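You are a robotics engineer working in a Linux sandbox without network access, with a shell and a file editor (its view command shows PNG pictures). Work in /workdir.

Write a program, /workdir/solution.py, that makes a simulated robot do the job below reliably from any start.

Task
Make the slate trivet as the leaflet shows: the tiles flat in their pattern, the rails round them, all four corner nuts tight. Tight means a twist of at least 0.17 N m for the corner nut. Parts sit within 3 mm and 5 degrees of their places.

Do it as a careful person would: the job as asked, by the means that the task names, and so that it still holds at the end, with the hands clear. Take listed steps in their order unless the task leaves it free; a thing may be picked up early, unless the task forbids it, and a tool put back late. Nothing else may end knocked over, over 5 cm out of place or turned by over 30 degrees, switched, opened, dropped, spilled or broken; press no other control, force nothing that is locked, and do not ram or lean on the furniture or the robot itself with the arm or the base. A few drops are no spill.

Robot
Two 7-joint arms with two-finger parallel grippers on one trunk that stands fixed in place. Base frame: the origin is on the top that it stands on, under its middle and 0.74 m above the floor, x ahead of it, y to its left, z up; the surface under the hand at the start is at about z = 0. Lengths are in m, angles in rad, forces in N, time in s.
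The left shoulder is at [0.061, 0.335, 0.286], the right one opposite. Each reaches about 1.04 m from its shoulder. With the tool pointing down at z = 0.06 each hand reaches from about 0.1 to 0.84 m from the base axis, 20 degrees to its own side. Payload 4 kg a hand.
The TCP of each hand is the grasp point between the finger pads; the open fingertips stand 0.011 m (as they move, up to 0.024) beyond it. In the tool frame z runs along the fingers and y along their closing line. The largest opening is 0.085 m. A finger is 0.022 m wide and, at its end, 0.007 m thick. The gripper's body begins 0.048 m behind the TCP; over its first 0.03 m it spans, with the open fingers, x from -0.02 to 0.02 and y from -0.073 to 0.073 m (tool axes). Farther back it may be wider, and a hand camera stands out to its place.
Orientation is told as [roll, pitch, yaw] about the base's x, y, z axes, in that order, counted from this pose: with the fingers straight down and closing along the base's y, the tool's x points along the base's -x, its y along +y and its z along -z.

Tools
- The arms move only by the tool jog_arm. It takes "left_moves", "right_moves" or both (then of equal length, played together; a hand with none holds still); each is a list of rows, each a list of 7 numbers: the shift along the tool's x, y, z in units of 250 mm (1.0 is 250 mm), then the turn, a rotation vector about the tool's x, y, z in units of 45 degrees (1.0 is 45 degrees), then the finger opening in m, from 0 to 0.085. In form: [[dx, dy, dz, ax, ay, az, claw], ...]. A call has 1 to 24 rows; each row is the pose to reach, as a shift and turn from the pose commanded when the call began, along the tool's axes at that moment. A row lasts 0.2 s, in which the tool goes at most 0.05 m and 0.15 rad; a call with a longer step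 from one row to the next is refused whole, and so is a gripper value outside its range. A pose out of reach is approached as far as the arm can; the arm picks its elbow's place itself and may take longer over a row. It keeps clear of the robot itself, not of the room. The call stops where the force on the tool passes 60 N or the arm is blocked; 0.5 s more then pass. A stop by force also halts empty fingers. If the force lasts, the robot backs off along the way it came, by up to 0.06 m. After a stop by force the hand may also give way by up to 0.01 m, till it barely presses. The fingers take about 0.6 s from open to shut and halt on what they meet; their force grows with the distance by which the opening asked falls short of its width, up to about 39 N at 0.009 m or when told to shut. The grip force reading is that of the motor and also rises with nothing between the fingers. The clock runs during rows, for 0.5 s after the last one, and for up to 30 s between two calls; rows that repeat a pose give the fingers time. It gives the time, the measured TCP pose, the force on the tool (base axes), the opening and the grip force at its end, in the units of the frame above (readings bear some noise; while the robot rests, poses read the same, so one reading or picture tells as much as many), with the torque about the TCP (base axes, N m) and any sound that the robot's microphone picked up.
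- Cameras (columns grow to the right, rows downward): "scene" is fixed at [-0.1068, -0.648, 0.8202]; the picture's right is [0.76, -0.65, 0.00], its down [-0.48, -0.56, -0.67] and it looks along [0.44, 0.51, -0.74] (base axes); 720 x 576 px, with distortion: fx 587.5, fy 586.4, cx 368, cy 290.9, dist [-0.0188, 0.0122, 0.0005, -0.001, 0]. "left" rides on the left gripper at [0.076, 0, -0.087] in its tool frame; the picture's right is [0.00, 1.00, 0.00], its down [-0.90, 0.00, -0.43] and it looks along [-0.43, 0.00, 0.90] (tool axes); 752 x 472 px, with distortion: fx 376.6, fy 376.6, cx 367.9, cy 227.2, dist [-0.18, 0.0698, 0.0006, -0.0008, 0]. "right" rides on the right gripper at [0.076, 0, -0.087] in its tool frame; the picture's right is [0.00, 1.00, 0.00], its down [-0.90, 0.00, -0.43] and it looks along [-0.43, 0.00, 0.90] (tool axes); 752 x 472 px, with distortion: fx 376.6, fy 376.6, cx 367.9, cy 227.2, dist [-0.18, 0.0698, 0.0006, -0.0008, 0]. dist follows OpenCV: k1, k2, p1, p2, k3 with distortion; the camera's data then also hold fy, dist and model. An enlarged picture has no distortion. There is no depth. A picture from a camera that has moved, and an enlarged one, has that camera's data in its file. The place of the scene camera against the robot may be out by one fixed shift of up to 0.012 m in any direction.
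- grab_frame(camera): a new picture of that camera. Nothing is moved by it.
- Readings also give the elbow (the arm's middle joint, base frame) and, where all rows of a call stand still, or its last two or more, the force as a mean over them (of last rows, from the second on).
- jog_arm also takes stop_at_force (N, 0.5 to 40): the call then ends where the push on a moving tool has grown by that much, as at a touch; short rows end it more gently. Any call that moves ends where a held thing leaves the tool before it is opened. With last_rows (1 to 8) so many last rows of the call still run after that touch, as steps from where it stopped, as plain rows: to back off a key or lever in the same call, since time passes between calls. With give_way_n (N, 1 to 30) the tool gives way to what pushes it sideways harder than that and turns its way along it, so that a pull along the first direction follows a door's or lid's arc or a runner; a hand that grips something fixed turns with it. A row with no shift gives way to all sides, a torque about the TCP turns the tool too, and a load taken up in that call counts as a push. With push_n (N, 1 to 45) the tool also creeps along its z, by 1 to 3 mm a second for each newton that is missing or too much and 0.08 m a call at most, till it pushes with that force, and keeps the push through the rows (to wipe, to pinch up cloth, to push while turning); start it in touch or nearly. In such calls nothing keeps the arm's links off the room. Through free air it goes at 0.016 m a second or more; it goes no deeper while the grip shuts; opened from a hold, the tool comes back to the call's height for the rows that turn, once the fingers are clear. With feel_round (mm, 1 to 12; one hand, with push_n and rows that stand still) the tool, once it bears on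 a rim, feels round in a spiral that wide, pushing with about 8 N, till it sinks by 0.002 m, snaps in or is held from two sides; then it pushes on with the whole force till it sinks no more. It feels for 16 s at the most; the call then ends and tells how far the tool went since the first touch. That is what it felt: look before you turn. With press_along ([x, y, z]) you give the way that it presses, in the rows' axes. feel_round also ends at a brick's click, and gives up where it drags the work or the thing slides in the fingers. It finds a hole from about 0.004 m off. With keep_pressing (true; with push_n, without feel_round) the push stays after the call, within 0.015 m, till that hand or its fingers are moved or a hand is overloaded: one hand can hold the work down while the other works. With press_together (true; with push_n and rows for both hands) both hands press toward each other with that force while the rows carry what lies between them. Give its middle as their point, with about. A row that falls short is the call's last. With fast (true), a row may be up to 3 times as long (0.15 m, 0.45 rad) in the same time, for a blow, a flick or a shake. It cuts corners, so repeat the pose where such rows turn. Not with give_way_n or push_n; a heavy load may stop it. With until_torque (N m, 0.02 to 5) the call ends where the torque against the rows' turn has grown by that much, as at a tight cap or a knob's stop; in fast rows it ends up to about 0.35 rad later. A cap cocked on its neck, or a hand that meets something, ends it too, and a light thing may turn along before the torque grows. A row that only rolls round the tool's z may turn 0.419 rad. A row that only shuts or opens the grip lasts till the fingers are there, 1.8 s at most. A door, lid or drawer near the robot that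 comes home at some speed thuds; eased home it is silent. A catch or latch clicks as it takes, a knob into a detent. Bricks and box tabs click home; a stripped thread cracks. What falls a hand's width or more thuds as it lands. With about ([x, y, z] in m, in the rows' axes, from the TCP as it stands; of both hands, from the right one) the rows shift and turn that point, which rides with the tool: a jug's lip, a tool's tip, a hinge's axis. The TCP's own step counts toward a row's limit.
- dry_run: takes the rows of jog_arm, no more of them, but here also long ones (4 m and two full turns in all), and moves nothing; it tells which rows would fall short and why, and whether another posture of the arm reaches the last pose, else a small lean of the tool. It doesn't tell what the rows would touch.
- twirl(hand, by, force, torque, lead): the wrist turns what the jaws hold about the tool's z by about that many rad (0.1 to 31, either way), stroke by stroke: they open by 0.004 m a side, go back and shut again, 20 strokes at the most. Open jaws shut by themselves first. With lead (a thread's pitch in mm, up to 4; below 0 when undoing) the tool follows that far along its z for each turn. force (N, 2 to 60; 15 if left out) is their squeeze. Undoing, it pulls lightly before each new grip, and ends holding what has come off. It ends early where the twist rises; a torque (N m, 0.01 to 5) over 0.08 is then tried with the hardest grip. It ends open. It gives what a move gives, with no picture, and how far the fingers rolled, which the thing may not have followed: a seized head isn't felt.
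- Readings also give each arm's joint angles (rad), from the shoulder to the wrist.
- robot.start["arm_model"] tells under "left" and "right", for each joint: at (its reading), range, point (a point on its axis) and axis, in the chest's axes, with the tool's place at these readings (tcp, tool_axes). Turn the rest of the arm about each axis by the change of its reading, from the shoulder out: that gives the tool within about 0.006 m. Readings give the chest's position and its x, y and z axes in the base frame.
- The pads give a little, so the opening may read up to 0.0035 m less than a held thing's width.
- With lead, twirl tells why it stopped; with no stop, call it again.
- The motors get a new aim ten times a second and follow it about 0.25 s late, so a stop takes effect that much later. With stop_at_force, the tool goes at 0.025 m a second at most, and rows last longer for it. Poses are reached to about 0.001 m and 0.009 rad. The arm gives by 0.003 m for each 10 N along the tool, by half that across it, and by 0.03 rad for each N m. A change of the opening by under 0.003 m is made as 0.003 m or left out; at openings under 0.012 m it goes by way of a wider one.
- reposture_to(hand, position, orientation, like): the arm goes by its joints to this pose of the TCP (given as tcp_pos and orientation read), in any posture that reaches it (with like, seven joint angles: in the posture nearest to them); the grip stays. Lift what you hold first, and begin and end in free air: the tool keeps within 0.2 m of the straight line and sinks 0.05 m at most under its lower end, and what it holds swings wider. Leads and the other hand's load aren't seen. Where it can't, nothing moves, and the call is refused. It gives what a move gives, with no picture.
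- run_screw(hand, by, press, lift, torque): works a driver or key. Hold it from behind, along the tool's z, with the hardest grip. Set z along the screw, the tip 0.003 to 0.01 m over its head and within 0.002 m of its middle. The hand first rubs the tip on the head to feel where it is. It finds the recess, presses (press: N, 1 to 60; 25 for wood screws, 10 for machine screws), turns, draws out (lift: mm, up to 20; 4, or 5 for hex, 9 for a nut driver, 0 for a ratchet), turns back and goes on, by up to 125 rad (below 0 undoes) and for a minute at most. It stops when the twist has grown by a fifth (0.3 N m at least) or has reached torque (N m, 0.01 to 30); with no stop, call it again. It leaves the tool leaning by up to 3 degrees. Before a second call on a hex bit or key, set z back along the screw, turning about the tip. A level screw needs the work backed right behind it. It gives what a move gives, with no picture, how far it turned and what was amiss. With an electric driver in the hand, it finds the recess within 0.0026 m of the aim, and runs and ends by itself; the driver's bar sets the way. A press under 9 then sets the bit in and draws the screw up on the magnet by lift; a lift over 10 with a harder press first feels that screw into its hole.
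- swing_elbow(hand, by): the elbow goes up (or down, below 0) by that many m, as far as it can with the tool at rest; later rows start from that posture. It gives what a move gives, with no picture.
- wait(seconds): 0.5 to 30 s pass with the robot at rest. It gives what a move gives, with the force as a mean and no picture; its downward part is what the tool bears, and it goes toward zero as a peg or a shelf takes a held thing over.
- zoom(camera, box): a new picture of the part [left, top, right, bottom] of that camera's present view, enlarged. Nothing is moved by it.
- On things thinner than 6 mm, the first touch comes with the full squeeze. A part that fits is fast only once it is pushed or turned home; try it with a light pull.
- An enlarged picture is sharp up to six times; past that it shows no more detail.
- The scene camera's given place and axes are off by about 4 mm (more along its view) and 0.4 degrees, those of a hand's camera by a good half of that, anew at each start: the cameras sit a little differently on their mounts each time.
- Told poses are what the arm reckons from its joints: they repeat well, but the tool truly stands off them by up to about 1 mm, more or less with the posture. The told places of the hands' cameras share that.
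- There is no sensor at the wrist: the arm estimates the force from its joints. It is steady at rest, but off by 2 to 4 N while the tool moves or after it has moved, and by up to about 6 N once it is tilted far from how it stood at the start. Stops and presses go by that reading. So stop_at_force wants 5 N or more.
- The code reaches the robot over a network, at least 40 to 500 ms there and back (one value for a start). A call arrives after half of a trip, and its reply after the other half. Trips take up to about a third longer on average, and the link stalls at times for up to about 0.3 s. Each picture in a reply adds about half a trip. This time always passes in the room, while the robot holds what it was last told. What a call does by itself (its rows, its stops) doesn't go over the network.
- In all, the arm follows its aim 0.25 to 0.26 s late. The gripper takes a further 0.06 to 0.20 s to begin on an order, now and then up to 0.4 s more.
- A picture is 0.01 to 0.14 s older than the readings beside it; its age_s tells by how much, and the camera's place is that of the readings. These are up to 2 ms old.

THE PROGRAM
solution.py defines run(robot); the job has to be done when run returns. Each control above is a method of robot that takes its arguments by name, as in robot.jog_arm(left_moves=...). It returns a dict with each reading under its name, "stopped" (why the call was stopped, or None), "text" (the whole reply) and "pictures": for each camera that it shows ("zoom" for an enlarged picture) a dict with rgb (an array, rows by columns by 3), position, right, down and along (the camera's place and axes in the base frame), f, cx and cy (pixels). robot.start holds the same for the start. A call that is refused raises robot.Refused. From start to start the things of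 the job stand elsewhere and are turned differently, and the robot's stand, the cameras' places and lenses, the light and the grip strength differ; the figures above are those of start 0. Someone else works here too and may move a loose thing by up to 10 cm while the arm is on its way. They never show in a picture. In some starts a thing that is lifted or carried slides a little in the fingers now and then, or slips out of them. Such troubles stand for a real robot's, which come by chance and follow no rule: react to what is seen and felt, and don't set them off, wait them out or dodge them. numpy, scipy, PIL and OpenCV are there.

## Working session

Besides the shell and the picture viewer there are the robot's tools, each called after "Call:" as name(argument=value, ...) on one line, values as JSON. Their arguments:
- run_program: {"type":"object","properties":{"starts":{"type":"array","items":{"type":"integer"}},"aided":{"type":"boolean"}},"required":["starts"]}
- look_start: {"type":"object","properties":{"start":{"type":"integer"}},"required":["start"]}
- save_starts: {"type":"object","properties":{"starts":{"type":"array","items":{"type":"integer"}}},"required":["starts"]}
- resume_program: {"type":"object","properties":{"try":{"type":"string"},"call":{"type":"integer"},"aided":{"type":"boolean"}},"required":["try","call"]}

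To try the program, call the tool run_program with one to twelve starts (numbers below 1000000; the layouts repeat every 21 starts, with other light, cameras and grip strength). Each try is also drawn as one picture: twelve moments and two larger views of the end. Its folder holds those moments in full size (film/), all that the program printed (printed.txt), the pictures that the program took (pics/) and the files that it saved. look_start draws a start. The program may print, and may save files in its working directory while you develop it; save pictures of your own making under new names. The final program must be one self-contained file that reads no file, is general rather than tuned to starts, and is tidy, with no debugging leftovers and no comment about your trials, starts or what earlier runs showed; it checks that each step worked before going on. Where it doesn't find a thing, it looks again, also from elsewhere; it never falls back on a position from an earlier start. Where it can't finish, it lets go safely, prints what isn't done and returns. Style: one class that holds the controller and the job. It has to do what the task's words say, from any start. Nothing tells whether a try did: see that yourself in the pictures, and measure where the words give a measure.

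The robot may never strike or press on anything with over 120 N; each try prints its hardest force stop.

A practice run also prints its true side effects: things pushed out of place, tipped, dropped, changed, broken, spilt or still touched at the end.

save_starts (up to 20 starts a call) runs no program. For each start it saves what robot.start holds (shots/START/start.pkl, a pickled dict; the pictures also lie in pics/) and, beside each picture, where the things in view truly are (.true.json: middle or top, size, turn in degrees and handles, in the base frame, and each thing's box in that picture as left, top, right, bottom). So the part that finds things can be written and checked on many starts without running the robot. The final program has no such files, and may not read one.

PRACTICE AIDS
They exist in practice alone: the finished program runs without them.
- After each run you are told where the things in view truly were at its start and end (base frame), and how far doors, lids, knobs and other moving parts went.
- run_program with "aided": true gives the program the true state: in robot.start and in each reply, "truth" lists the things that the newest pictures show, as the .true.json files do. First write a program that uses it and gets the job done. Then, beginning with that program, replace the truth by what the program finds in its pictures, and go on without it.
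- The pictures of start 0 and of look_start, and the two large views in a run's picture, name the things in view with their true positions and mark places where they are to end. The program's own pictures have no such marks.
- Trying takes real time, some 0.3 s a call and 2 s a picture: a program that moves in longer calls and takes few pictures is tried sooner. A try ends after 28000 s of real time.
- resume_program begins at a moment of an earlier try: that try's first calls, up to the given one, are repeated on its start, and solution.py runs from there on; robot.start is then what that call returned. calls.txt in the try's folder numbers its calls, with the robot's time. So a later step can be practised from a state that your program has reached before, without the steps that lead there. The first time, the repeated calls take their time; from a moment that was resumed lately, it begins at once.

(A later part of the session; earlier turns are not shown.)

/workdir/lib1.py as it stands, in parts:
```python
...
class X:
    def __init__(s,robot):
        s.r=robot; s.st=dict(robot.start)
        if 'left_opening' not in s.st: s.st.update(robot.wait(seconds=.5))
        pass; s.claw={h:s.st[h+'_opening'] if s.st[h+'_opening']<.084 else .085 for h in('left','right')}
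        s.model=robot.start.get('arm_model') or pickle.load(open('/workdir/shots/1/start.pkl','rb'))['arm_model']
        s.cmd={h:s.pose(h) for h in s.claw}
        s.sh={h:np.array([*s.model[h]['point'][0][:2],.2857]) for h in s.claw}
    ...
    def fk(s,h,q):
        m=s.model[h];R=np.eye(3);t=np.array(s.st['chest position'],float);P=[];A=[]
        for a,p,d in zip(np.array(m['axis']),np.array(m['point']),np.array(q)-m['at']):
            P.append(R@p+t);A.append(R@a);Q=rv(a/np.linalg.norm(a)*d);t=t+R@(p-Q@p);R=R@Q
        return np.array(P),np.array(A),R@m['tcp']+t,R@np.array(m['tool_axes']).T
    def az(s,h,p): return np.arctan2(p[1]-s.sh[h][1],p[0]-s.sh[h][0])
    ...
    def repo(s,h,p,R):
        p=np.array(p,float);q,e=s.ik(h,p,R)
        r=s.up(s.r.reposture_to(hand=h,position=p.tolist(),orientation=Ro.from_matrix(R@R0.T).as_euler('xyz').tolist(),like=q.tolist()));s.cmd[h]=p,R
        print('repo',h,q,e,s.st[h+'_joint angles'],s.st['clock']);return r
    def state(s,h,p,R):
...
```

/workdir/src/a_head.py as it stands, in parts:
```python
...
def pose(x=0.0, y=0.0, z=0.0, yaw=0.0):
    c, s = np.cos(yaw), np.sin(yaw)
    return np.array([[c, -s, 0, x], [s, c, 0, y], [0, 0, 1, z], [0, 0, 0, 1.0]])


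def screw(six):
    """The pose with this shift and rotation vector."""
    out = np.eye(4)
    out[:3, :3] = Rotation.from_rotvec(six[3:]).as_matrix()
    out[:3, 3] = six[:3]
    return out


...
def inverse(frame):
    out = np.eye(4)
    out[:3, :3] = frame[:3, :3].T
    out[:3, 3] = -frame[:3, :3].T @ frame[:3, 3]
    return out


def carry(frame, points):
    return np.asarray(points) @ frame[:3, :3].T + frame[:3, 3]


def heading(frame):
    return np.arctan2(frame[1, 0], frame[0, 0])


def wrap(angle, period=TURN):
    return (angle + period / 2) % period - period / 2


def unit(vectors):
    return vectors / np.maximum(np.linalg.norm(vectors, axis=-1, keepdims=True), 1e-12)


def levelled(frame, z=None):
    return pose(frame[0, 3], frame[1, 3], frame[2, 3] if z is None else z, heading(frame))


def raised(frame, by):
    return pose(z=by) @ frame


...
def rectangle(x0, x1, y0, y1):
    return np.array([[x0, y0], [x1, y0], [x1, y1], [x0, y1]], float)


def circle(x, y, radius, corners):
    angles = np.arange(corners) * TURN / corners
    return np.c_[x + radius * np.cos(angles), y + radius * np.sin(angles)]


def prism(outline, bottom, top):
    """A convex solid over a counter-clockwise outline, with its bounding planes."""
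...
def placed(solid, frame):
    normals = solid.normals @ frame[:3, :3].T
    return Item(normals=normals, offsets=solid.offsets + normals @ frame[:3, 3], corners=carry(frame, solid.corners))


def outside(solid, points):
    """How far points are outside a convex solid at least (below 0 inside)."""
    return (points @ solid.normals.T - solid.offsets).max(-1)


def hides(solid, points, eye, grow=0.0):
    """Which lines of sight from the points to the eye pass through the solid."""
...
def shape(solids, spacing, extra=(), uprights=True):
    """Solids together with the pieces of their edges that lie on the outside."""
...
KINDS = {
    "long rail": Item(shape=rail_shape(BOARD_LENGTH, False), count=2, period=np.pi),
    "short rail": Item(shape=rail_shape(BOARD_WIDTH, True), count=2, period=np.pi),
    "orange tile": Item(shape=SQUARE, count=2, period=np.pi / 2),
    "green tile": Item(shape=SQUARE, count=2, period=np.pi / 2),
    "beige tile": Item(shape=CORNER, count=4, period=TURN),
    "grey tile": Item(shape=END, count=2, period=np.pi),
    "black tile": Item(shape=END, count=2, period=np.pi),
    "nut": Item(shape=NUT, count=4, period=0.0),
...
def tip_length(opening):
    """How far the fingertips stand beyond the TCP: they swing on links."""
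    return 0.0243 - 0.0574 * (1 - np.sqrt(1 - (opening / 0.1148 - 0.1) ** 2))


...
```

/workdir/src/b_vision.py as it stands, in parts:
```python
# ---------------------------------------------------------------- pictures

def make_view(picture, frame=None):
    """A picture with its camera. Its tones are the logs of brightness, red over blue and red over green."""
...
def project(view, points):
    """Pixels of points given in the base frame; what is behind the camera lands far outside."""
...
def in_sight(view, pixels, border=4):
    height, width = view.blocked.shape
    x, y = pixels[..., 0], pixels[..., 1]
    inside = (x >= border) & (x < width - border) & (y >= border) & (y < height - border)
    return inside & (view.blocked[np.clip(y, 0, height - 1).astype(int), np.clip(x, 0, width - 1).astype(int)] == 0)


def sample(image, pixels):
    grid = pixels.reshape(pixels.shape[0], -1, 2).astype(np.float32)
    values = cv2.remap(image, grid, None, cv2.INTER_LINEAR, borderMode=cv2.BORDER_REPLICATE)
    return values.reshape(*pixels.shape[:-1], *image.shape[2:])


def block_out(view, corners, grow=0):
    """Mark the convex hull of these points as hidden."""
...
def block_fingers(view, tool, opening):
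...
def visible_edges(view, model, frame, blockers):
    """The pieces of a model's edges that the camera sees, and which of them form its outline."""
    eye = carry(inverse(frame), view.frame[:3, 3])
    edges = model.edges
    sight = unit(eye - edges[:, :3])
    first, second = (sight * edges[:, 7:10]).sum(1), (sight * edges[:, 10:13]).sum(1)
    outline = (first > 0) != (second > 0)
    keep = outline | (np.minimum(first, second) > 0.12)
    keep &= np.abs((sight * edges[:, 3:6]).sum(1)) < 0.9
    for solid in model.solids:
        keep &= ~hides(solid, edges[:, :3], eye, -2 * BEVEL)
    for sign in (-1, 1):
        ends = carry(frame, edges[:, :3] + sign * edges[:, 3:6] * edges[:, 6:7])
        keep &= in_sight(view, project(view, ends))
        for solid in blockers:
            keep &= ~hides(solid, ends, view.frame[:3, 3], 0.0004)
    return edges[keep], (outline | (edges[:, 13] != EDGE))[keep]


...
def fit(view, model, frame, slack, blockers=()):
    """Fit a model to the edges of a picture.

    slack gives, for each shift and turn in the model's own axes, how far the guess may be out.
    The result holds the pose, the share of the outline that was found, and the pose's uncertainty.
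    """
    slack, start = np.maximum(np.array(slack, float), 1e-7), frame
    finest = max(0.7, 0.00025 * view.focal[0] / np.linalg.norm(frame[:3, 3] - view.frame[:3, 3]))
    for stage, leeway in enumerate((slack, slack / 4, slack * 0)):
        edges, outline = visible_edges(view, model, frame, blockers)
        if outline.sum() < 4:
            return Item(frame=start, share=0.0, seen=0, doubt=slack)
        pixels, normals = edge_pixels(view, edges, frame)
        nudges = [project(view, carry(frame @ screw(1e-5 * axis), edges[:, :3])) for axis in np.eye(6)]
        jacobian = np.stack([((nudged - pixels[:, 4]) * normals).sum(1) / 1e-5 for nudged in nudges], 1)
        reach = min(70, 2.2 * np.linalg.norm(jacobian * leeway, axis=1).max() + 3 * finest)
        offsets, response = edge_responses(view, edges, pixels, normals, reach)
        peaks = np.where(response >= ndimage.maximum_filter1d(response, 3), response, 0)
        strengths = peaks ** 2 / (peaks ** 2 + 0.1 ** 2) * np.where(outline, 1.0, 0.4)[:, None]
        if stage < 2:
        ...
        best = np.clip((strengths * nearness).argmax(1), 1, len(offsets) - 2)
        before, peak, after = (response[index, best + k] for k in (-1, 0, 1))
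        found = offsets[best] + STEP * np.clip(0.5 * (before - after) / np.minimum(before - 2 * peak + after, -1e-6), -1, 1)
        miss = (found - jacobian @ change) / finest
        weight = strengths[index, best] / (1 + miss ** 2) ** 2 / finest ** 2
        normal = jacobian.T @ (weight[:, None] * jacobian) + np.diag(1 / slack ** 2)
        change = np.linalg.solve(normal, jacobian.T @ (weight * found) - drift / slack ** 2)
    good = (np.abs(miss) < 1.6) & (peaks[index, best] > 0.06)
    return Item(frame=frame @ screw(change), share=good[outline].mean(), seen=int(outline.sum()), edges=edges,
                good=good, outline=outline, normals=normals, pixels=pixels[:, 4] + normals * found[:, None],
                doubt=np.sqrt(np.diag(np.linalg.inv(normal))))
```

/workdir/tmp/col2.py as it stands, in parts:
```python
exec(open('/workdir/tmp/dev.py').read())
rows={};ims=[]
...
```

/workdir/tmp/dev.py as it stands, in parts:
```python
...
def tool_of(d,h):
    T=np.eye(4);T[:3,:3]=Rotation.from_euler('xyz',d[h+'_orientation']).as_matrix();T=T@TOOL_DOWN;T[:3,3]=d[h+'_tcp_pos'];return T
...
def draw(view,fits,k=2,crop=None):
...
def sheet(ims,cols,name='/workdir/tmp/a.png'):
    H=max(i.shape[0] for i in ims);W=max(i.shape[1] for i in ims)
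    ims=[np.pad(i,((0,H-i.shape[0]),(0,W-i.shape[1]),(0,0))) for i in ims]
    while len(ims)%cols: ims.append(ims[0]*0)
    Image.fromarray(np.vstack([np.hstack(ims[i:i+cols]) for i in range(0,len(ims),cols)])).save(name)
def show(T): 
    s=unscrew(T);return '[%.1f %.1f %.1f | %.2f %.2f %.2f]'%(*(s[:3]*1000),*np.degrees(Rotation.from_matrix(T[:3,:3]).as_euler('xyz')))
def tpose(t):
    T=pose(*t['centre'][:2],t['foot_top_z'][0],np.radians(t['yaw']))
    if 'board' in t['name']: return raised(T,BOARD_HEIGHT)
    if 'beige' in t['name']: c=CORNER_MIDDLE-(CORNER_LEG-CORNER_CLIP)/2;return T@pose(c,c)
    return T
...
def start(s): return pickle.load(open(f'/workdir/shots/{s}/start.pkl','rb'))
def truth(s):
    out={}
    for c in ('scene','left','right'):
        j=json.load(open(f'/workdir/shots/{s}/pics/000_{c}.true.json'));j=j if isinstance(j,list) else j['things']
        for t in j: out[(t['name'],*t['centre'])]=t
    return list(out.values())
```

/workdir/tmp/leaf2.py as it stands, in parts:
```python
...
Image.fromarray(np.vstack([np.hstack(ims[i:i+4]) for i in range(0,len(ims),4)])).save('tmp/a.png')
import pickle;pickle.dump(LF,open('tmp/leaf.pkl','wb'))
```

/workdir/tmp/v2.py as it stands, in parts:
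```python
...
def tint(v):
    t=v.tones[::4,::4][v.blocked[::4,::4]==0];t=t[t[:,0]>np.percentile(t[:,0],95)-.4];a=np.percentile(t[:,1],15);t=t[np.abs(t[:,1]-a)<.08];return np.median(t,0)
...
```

View /workdir/tmp/a.png

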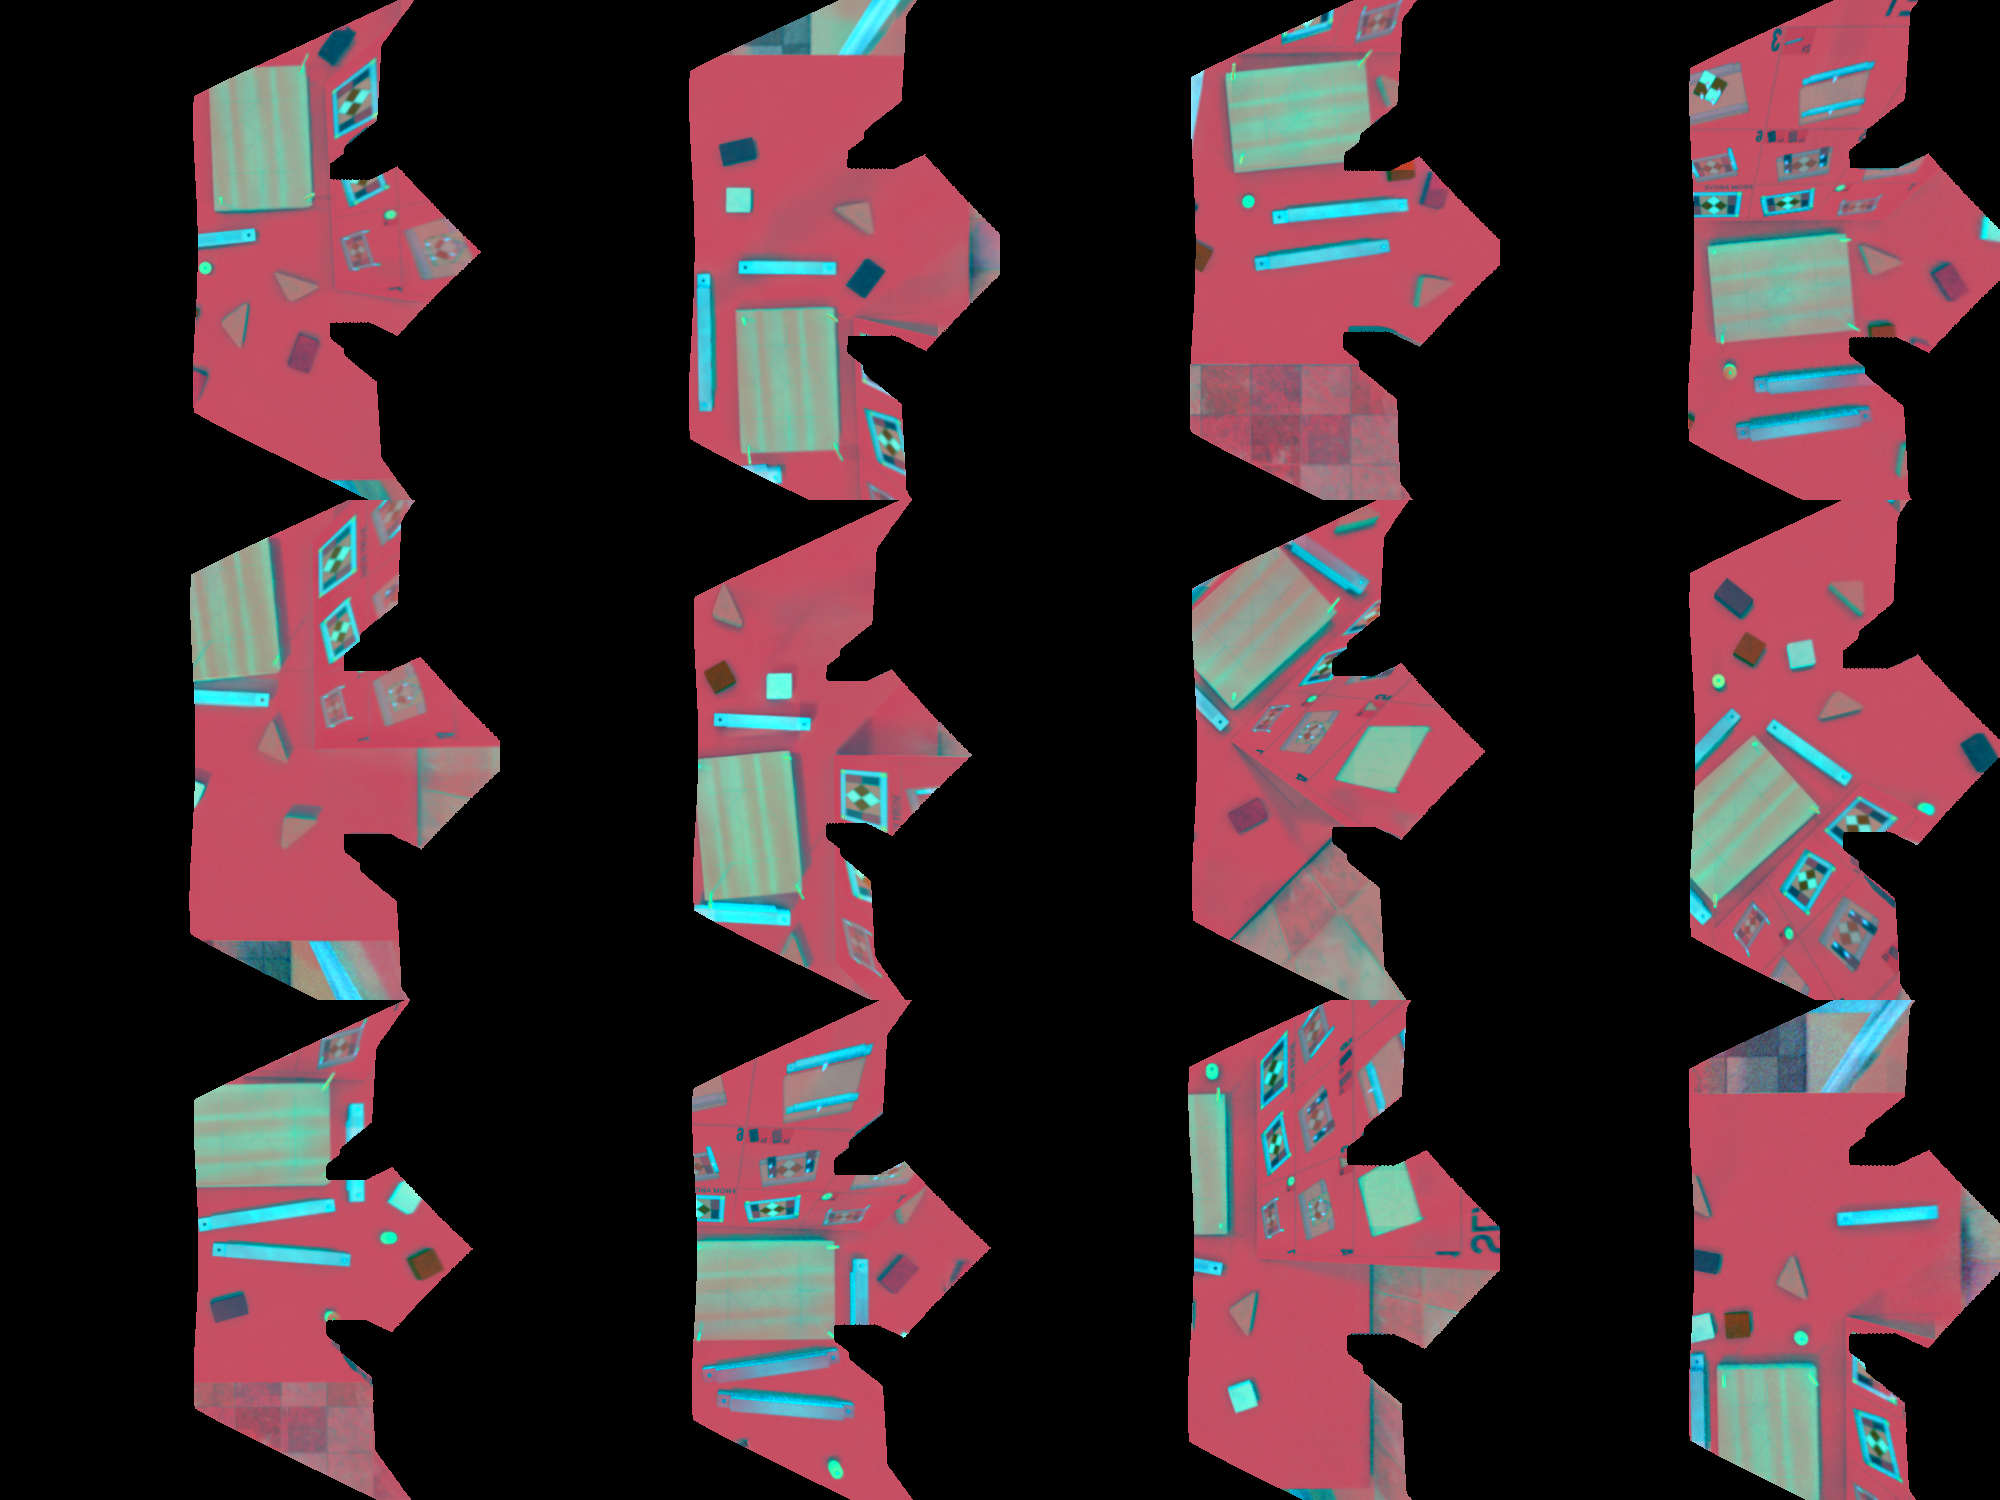

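```bash
cd /workdir; cat > src/c_find.py <<'E'
# ---------------------------------------------------------------- finding things

# Lowest and highest tones of each thing against the bare table.
COLOURS = {name: np.array(ranges).T for name, ranges in {
    "board": [(-0.65, -0.1), (0.36, 0.68), (0.12, 0.28)],
    "long rail": [(-1.6, -0.3), (0.25, 0.95), (0.22, 0.65)],
    "short rail": [(-1.6, -0.3), (0.25, 0.95), (0.22, 0.65)],
    "orange tile": [(-0.85, -0.25), (0.55, 1.1), (0.29, 0.52)],
    "green tile": [(-1.2, -0.15), (-0.2, 0.05), (-0.35, -0.11)],
    "beige tile": [(-0.6, 0.05), (0.14, 0.31), (0.02, 0.13)],
    "grey tile": [(-0.62, -0.2), (-0.18, -0.01), (-0.05, 0.03)],
    "black tile": [(-2.2, -0.72), (-0.15, 0.08), (-0.05, 0.07)],
    "nut": [(-1.7, 0.5), (0.3, 1.5), (-0.05, 0.38)],
}.items()}


def likeness(name, tones):
    low, high = COLOURS[name]
    return np.clip(np.minimum(tones - low, high - tones) / (0.2, 0.09, 0.06) + 1, 0, 1).min(-1)


def table_tint(view):
    """The tones of the bare table: the least warm of the bright colours in the picture."""
    tones = view.tones[::4, ::4][view.blocked[::4, ::4] == 0]
    tones = tones[tones[:, 0] > np.percentile(tones[:, 0], 95) - 0.4]
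    return np.median(tones[np.abs(tones[:, 1] - np.percentile(tones[:, 1], 15)) < 0.08], 0)


def lighting(tones):
    """How bright the bare table would be where the table or the board shows these tones."""
    return tones[..., 0] + 0.35 * np.clip(tones[..., 1] / 0.5, 0, 1)


def chart(view, z, middle, radius, cell):
    """A picture laid out on the level z as seen from straight above, in tones against the table."""
    steps = np.arange(-radius, radius, cell)
    points = np.dstack(np.meshgrid(middle[0] + steps, middle[1] + steps, [z]))
    pixels = project(view, points)
    seen = in_sight(view, pixels) & (unit(view.frame[:3, 3] - points)[..., 2] > 0.3)
    tones = sample(cv2.GaussianBlur(view.tones, (0, 0), 0.8), pixels) - view.tint.astype(np.float32)
    window = np.ones((2 * int(0.04 / cell) + 1,) * 2, np.uint8)
    light = cv2.dilate(np.where(seen, lighting(tones), -9).astype(np.float32), window)
    light = cv2.erode(np.where(seen, light, 9).astype(np.float32), window)
    bare = (seen & (np.abs(tones[..., 1]) < 0.1) & (tones[..., 0] > light - 0.1)).astype(np.float32)
    size = (int(0.12 / cell),) * 2
    tones[..., 1:] -= cv2.blur(tones[..., 1:] * bare[..., None], size) / (cv2.blur(bare, size)[..., None] + 0.05)
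    tones[..., 0] -= np.maximum(light, -1.0)
    return Item(points=points, tones=tones, seen=seen, cell=cell)


def best_places(plan, evidence, model, period, band, least):
    """Poses, best first, where the evidence fills a model's outline and is lacking round it."""
    size = np.linalg.norm(model.outline, axis=1).max()
    steps = np.arange(-int((size + band) / plan.cell) - 1, int((size + band) / plan.cell) + 2) * plan.cell
    grid, column = np.dstack(np.meshgrid(steps, steps, [0.0])), prism(model.outline, -1, 1)
    yaws = np.linspace(0, period, max(1, int(period * size / (0.7 * band))), endpoint=False)
    best, best_yaw = np.full(evidence.shape, -1.0, np.float32), np.zeros(evidence.shape)
    for yaw in yaws:
        distance = outside(placed(column, pose(yaw=yaw)), grid)
        inner, outer = distance < -0.15 * band, (distance > 0.3 * band) & (distance < 1.2 * band)
        kernel = (inner / inner.sum() - outer / outer.sum()).astype(np.float32)
        score = cv2.filter2D(evidence.astype(np.float32), -1, kernel, borderType=cv2.BORDER_CONSTANT)
        best_yaw[score > best] = yaw
        best = np.maximum(best, score)
    peaks = np.argwhere((best > least) & (best >= ndimage.maximum_filter(best, int(0.025 / plan.cell))))
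    peaks = sorted(map(tuple, peaks), key=lambda peak: -best[peak])
    return [pose(*plan.points[peak][:2], 0, best_yaw[peak]) for peak in peaks[:8]]


def colour_fit(view, name, frame):
    """How well the top of a part at this pose has its colour, and how far that colour runs on past a side."""
    model = KINDS[name].shape
    outline, normals = model.outline, model.body.normals[:-2, :2]
    middles = (outline + np.roll(outline, -1, 0)) / 2

    def tones_at(points, z):
        pixels = project(view, carry(frame, np.c_[points, np.full(len(points), z)]))
        return sample(view.tones, pixels[None])[0] - view.tint, in_sight(view, pixels)

    ring, seen = tones_at(np.vstack([p + d * normals for p in (outline, middles) for d in (0.014, 0.024)]), 0)
    top, shown = tones_at(np.vstack([f * p for p in (outline, middles) for f in (0.45, 0.6, 0.75)]), model.top)
    if seen.sum() < 4 or shown.sum() < 4:
        return 0.0, 1.0
    white = np.array([np.percentile(lighting(ring[seen]), 70), 0, 0])
    beyond = [tones_at(middles + 0.008 * normals, z) for z in (0, model.top)]
    spill = np.min([likeness(name, tones - white) * visible for tones, visible in beyond], 0)
    return likeness(name, top[shown] - white).mean() * (white[0] > -1.1), spill.max()


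def find_parts(view, names, middle, radius, level=0.0, blockers=()):
    """The parts of these kinds that lie on a level within a square round the middle."""
    plan, found = chart(view, level + 0.008, middle, radius, 0.002), []
    for name in names:
        kind = KINDS[name]
        turn = min(0.08, 0.002 / np.abs(kind.shape.outline).max()) if kind.period else 0
        for guess in best_places(plan, likeness(name, plan.tones) * plan.seen, kind.shape, kind.period, 0.009, 0.42):
            result = fit(view, kind.shape, raised(guess, level), (0.003, 0.003, 0, 0, 0, turn), blockers)
            match, spill = colour_fit(view, name, result.frame)
            if result.share > 0.7 and result.whole > 0.8 and match > 0.5 and spill < 0.7:
                found.append(Item(name=name, frame=result.frame, merit=result.share * result.whole + match))
    kept = []
    for part in sorted(found, key=lambda part: -part.merit - np.abs(KINDS[part.name].shape.outline).max()):
        if not any(overlap(part, other) for other in kept):
            kept.append(part)
    return kept


def overlap(part, other):
    """Whether the middle of one of two parts lies within the other."""
    return any(outside(placed(prism(KINDS[a.name].shape.outline, -1, 1), levelled(a.frame)), b.frame[:3, 3]) < 0.003
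               for a, b in ((part, other), (other, part)))


def find_board(views):
    """The bare board, from the pictures that show it best; None if none does."""
    plans = [chart(view, BOARD_HEIGHT, (0.35, 0), 0.6, 0.004) for view in views]
    votes = sum((2 * likeness("board", plan.tones) - 1) * plan.seen for plan in plans)
    evidence = votes / np.maximum(sum(plan.seen * 1.0 for plan in plans), 1)
    for guess in best_places(plans[0], evidence, BOARD, np.pi, 0.014, 0.6):
        fits = [fit(view, BOARD, raised(guess, BOARD_HEIGHT), (0.007, 0.007, 0, 0, 0, 0.04)) for view in views]
        best = max(fits, key=lambda result: result.share * result.whole)
        if best.share > 0.6 and best.whole > 0.4:
            return best.frame
    return None


def page_points(stances, spots):
    """Spots on the leaflet (right, up from the middle of its foot) for stances of x, y, yaw and lean."""
    x, y, yaw, lean = stances.T[:, :, None]
    back, right = spots[:, 1] * np.sin(lean), spots[:, 0]
    return np.stack([x + right * np.cos(yaw) - back * np.sin(yaw), y + right * np.sin(yaw) + back * np.cos(yaw),
                     spots[:, 1] * np.cos(lean)], -1)


def find_leaflet(views, board):
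    """The stance of the leaflet beside the board, by its nine drawings on white paper; None if it isn't seen."""
    cell = [(0, 0), (0.02, 0.01), (-0.02, 0.01), (0.02, -0.01), (-0.02, -0.01),
            (0.058, -0.02), (-0.058, -0.02), (0.058, 0.005), (-0.058, 0.005)]
    spots = np.array([(x + dx, y + dy) for x in (-0.137, 0, 0.138) for y in (0.047, 0.134, 0.226) for dx, dy in cell])

    def score(stances):
        points, total = page_points(stances, spots), 0
        for view in views:
            pixels = project(view, points)
            seen = in_sight(view, pixels).reshape(-1, 9, 9).all(2)
            tones = (sample(view.tones, pixels) - view.tint).reshape(-1, 9, 9, 3)
            white = tones[..., 0] - 1.5 * np.abs(tones[..., 1])
            contrast = white[..., 5:].min(2) - np.sort(white[..., :5])[..., 1:].mean(2)
            total = total + (np.clip(contrast / 0.3 - 0.3, -0.5, 1) * seen * (white[..., 5:].min(2) > -0.9)).sum(1)
        return total

    dice, spread = np.random.default_rng(0), np.array([0.01, 0.01, 0.04, 0.03])
    along, back, turn, lean = dice.uniform((-0.2, 0.1, -0.3, 0.42), (0.2, 0.25, 0.3, 0.6), (16000, 4)).T
    side = dice.choice([-1, 1], len(along))
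    feet = carry(board, np.c_[along, back * side, 0 * along])
    stances = np.c_[feet[:, :2], heading(board) + turn + np.pi * (side < 0), lean]
    for scale in (1, 1, 0.5, 0.5, 0.25):
        stances = stances[np.argsort(-score(stances))[:100]]
        stances = np.vstack([stances, stances.repeat(20, 0) + dice.normal(size=(2000, 4)) * spread * scale])
    scores = score(stances)
    return stances[np.argsort(-scores)[:200]].mean(0) if scores.max() > 4 else None


def leaflet_solid(stance):
    """The wedge that holds the leaflet and its stand."""
    x, y, yaw, lean = stance
    section = np.array([[0, 0], [STAND_DEPTH, 0], [PAGE_HEIGHT * np.sin(lean), PAGE_HEIGHT * np.cos(lean)]])
    upright = np.array([[0, 0, 1, 0], [1, 0, 0, 0], [0, 1, 0, 0], [0, 0, 0, 1.0]])
    return placed(prism(section, -PAGE_WIDTH / 2, PAGE_WIDTH / 2), pose(x, y, 0, yaw) @ upright)


def find_wall(views, stance):
    """The frame of the wall behind the leaflet (y into it), where the bright table ends; None if it isn't seen."""
    foot = pose(*stance[:2], 0, stance[2])
    turns, depths = np.arange(-0.25, 0.25, 0.008), np.arange(0.12, 0.5, 0.004)
    grid = np.dstack(np.meshgrid(np.arange(-0.7, 0.7, 0.008), depths, [0.0]))
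    scores = np.zeros((len(turns), len(depths) - 4))
    for view, (k, turn) in itertools.product(views, enumerate(turns)):
        pixels = project(view, carry(foot @ pose(yaw=turn), grid))
        tones, seen = sample(view.tones, pixels) - view.tint, in_sight(view, pixels)
        drop = tones[:-4, :, 0] - np.minimum(tones[3:-1, :, 0], tones[4:, :, 0])
        table = (np.abs(tones[:-4, :, 1]) < 0.15) & (tones[:-4, :, 0] > -1.0)
        scores[k] += (np.clip(drop / 0.4, 0, 1) * table * seen[:-4] * seen[4:]).sum(1)
    k, row = np.unravel_index(scores.argmax(), scores.shape)
    return foot @ pose(yaw=turns[k]) @ pose(y=depths[row + 2]) if scores.max() > 15 else None
E
python - <<'E'
p='/workdir/src/b_vision.py';s=open(p).read()
s=s.replace('''    """The pieces of a model's edges that the camera sees, and which of them form its outline."""''','''    """The pieces of a model's edges that the camera sees, which of them form its outline, and what share of it."""''')
s=s.replace('''        keep &= ~hides(solid, edges[:, :3], eye, -2 * BEVEL)
''','''        keep &= ~hides(solid, edges[:, :3], eye, -2 * BEVEL)
    outline |= edges[:, 13] != EDGE
    facing = max(1, (keep & outline).sum())
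''')
s=s.replace("    return edges[keep], (outline | (edges[:, 13] != EDGE))[keep]","    return edges[keep], outline[keep], (keep & outline).sum() / facing")
s=s.replace("edges, outline = visible_edges","edges, outline, whole = visible_edges")
s=s.replace("Item(frame=start, share=0.0, seen=0, doubt=slack)","Item(frame=start, share=0.0, whole=0.0, seen=0, doubt=slack)")
s=s.replace("share=good[outline].mean(), seen","share=good[outline].mean(), whole=whole, seen")
open(p,'w').write(s)
E
cat > src/d_arm.py <<'E'
# ---------------------------------------------------------------- the arms

def joint_points(model, chest, angles):
    """A point on each joint's axis, the axes, and the tool's pose at these joint angles."""
    chain, points, axes = pose(*chest), [], []
    for axis, point, turn in zip(unit(np.array(model["axis"])), model["point"], np.subtract(angles, model["at"])):
        points.append(carry(chain, point))
        axes.append(chain[:3, :3] @ axis)
        chain = chain @ pose(*point) @ screw(np.r_[0, 0, 0, axis * turn]) @ inverse(pose(*point))
    tool = pose(*model["tcp"])
    tool[:3, :3] = Rotation.from_matrix(np.transpose(model["tool_axes"])).as_matrix()
    return np.array(points), np.array(axes), chain @ tool


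def beads(a, b, count, radius):
    """Balls (x, y, z, radius) strung from a to b; a and b may be stacks of points."""
    a, b = np.asarray(a, float)[..., None, :], np.asarray(b, float)[..., None, :]
    centres = a + (b - a) * np.linspace(0, 1, count)[:, None]
    return np.concatenate([centres, np.full((*centres.shape[:-1], 1), radius)], -1)


def hand_balls(opening):
    """Balls that cover a gripper and its camera, in tool axes."""
    tip, side = tip_length(opening), opening / 2
    pairs = [(0.006, side + 0.004, tip - 0.005, 0.006), (-0.006, side + 0.004, tip - 0.005, 0.006),
             (0, side + 0.006, tip - 0.022, 0.012), (0, side + 0.018, tip - 0.048, 0.018),
             (0, 0.044 + 0.25 * side, -0.066, 0.020), (0, 0.02, -0.07, 0.026),
             (0.082, 0.014, -0.098, 0.02), (0.082, 0.036, -0.098, 0.018), (0.055, 0.028, -0.15, 0.024)]
    single = [(0, 0, -0.1, 0.044), (-0.036, 0, -0.1, 0.018)] + [(0, 0, -z, 0.048) for z in (0.14, 0.18, 0.22, 0.26)]
    return np.array(single + [(x, sign * y, z, radius) for x, y, z, radius in pairs for sign in (1, -1)])


def arm_balls(shoulder, elbows, tools, local):
    """Balls that cover an arm, with the balls given in tool axes; elbows and tools are stacks."""
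    wrists = tools[:, :3, 3] - HAND_LENGTH * tools[:, :3, 2]
    centres = np.einsum("nij,kj->nki", tools[:, :3, :3], local[:, :3]) + tools[:, None, :3, 3]
    hand = np.concatenate([centres, np.broadcast_to(local[:, 3:], (*centres.shape[:2], 1))], -1)
    return np.concatenate([beads(shoulder, elbows, 8, 0.058)[:, 2:], beads(elbows, wrists, 7, 0.054)[:, 1:], hand], 1)


def stand_balls(shoulders):
    """Balls that cover the columns of the arms and the mast between them."""
    columns = [beads(shoulder * (1, 1, 0), shoulder, 8, 0.054) for shoulder in shoulders]
    mast = [beads((0, 0, 0.01), (0, 0, 0.05), 2, 0.056), beads((0.04, 0, 0.095), (-0.1, 0, 0.095), 5, 0.036),
            beads((0.02, 0, 0.1), (-0.17, 0, 0.85), 22, 0.03)]
    return np.vstack(columns + mast)


def block_balls(view, balls):
    """Mark what these balls hide."""
    for *centre, radius in balls:
        away = centre - view.frame[:3, 3]
        if np.linalg.norm(away) > 1.2 * radius:
            across = unit(np.cross(away, view.frame[:3, 1]))
            ring = circle(0, 0, radius / np.sqrt(1 - radius ** 2 / (away @ away)), 12)
            block_out(view, centre + ring @ np.array([across, unit(np.cross(away, across))]))
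E
cat > tmp/f1.py <<'E'
exec(open('/workdir/tmp/dev.py').read())
LF=pickle.load(open('tmp/leaf.pkl','rb'));ims=[];OUT={}
S=[int(a) for a in sys.argv[1:]] or list(range(20))+[21,22,26,28,36,39]
def views_of(d):
    SH={h:joint_points(d['arm_model'][h],d['chest position'],d[h+'_joint angles'])[0][1] for h in HANDS}
    AB={h:arm_balls(SH[h],np.array([d[h+'_elbow']]),tool_of(d,h)[None],hand_balls(.085))[0] for h in HANDS}
    V=[]
    for c in ('left','right','scene'):
        v=make_view(d['pictures'][c])
        if c in HANDS: block_fingers(v,tool_of(d,c),.085)
        block_balls(v,np.vstack([stand_balls(SH.values())]+[AB[h] for h in HANDS if h!=c]))
        v.tint=table_tint(v);V.append(v)
    return V
if __name__=='__main__':
  for s in S:
    d=start(s);V=views_of(d);t0=time.time();B=find_board(V);t1=time.time()
    tb=[tpose(t) for t in truth(s) if 'board' in t['name']][0]
    L=find_leaflet(V,B);t2=time.time();sol=leaflet_solid(L)
    raw=[v.blocked.copy() for v in V]
    for v in V: block_out(v,sol.corners,4)
    W=find_wall(V,L);t3=time.time();OUT[s]=(B,L,W)
    e=L-LF[s];e[2]=wrap(e[2])
    print(s,'board',show(inverse(tb)@B),'leaf',e,L[3].round(2),'wall',None if W is None else show(inverse(pose(*L[:2],0,L[2]))@W),'%.1f %.1f %.1f'%(t1-t0,t2-t1,t3-t2))
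    row=[]
    for v,b in zip(V,raw):
        v.blocked=b;im=draw(v,[],1)
        def line(a,b,col): cv2.polylines(im,[project(v,np.linspace(a,b,40)).round().astype(np.int32)],False,col,2)
        q=page_points(L[None],rectangle(-.215,.215,0,.312))[0]
        for k in range(4): line(q[k],q[k-1],(0,255,0))
        if W is not None: line(*carry(W,[[-.6,0,0],[.6,0,0]]),(255,0,255))
        row.append(cv2.resize(im,(320,210),interpolation=cv2.INTER_AREA))
    im=np.hstack(row);cv2.putText(im,str(s),(2,18),0,.7,(255,255,0),2);ims.append(im)
  sheet(ims[:14],2);sheet(ims[14:] or ims,2,'tmp/b.png');pickle.dump(OUT,open('tmp/room.pkl','wb'))
E
python tmp/f1.py
```

```text
0 board [-0.8 -1.3 0.0 | 0.00 0.00 -179.97] leaf [-0.001  -0.0137  0.0569 -0.0041] 0.52 wall [0.5 236.0 0.0 | 0.00 0.00 -0.11] 0.4 0.7 0.2
1 board [-0.5 1.9 0.0 | 0.00 -0.00 -179.75] leaf [ 0.0002 -0.0001 -0.0025 -0.017 ] 0.52 wall [4.6 256.0 0.0 | 0.00 0.00 -1.03] 0.3 0.5 0.2
2 board [-6.9 0.9 -0.0 | 0.00 0.00 -179.41] leaf [-0.0089 -0.0034 -0.0149 -0.0166] 0.51 wall [-20.3 235.1 0.0 | 0.00 0.00 4.93] 0.3 0.6 0.2Traceback (most recent call last):
  File "/workdir/tmp/f1.py", line 18, in <module>
    L=find_leaflet(V,B);t2=time.time();sol=leaflet_solid(L)
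                                           ~~~~~~~~~~~~~^^^
  File "/workdir/src/c_find.py", line 166, in leaflet_solid
    x, y, yaw, lean = stance
    ^^^^^^^^^^^^^^^
TypeError: cannot unpack non-iterable NoneType object
```

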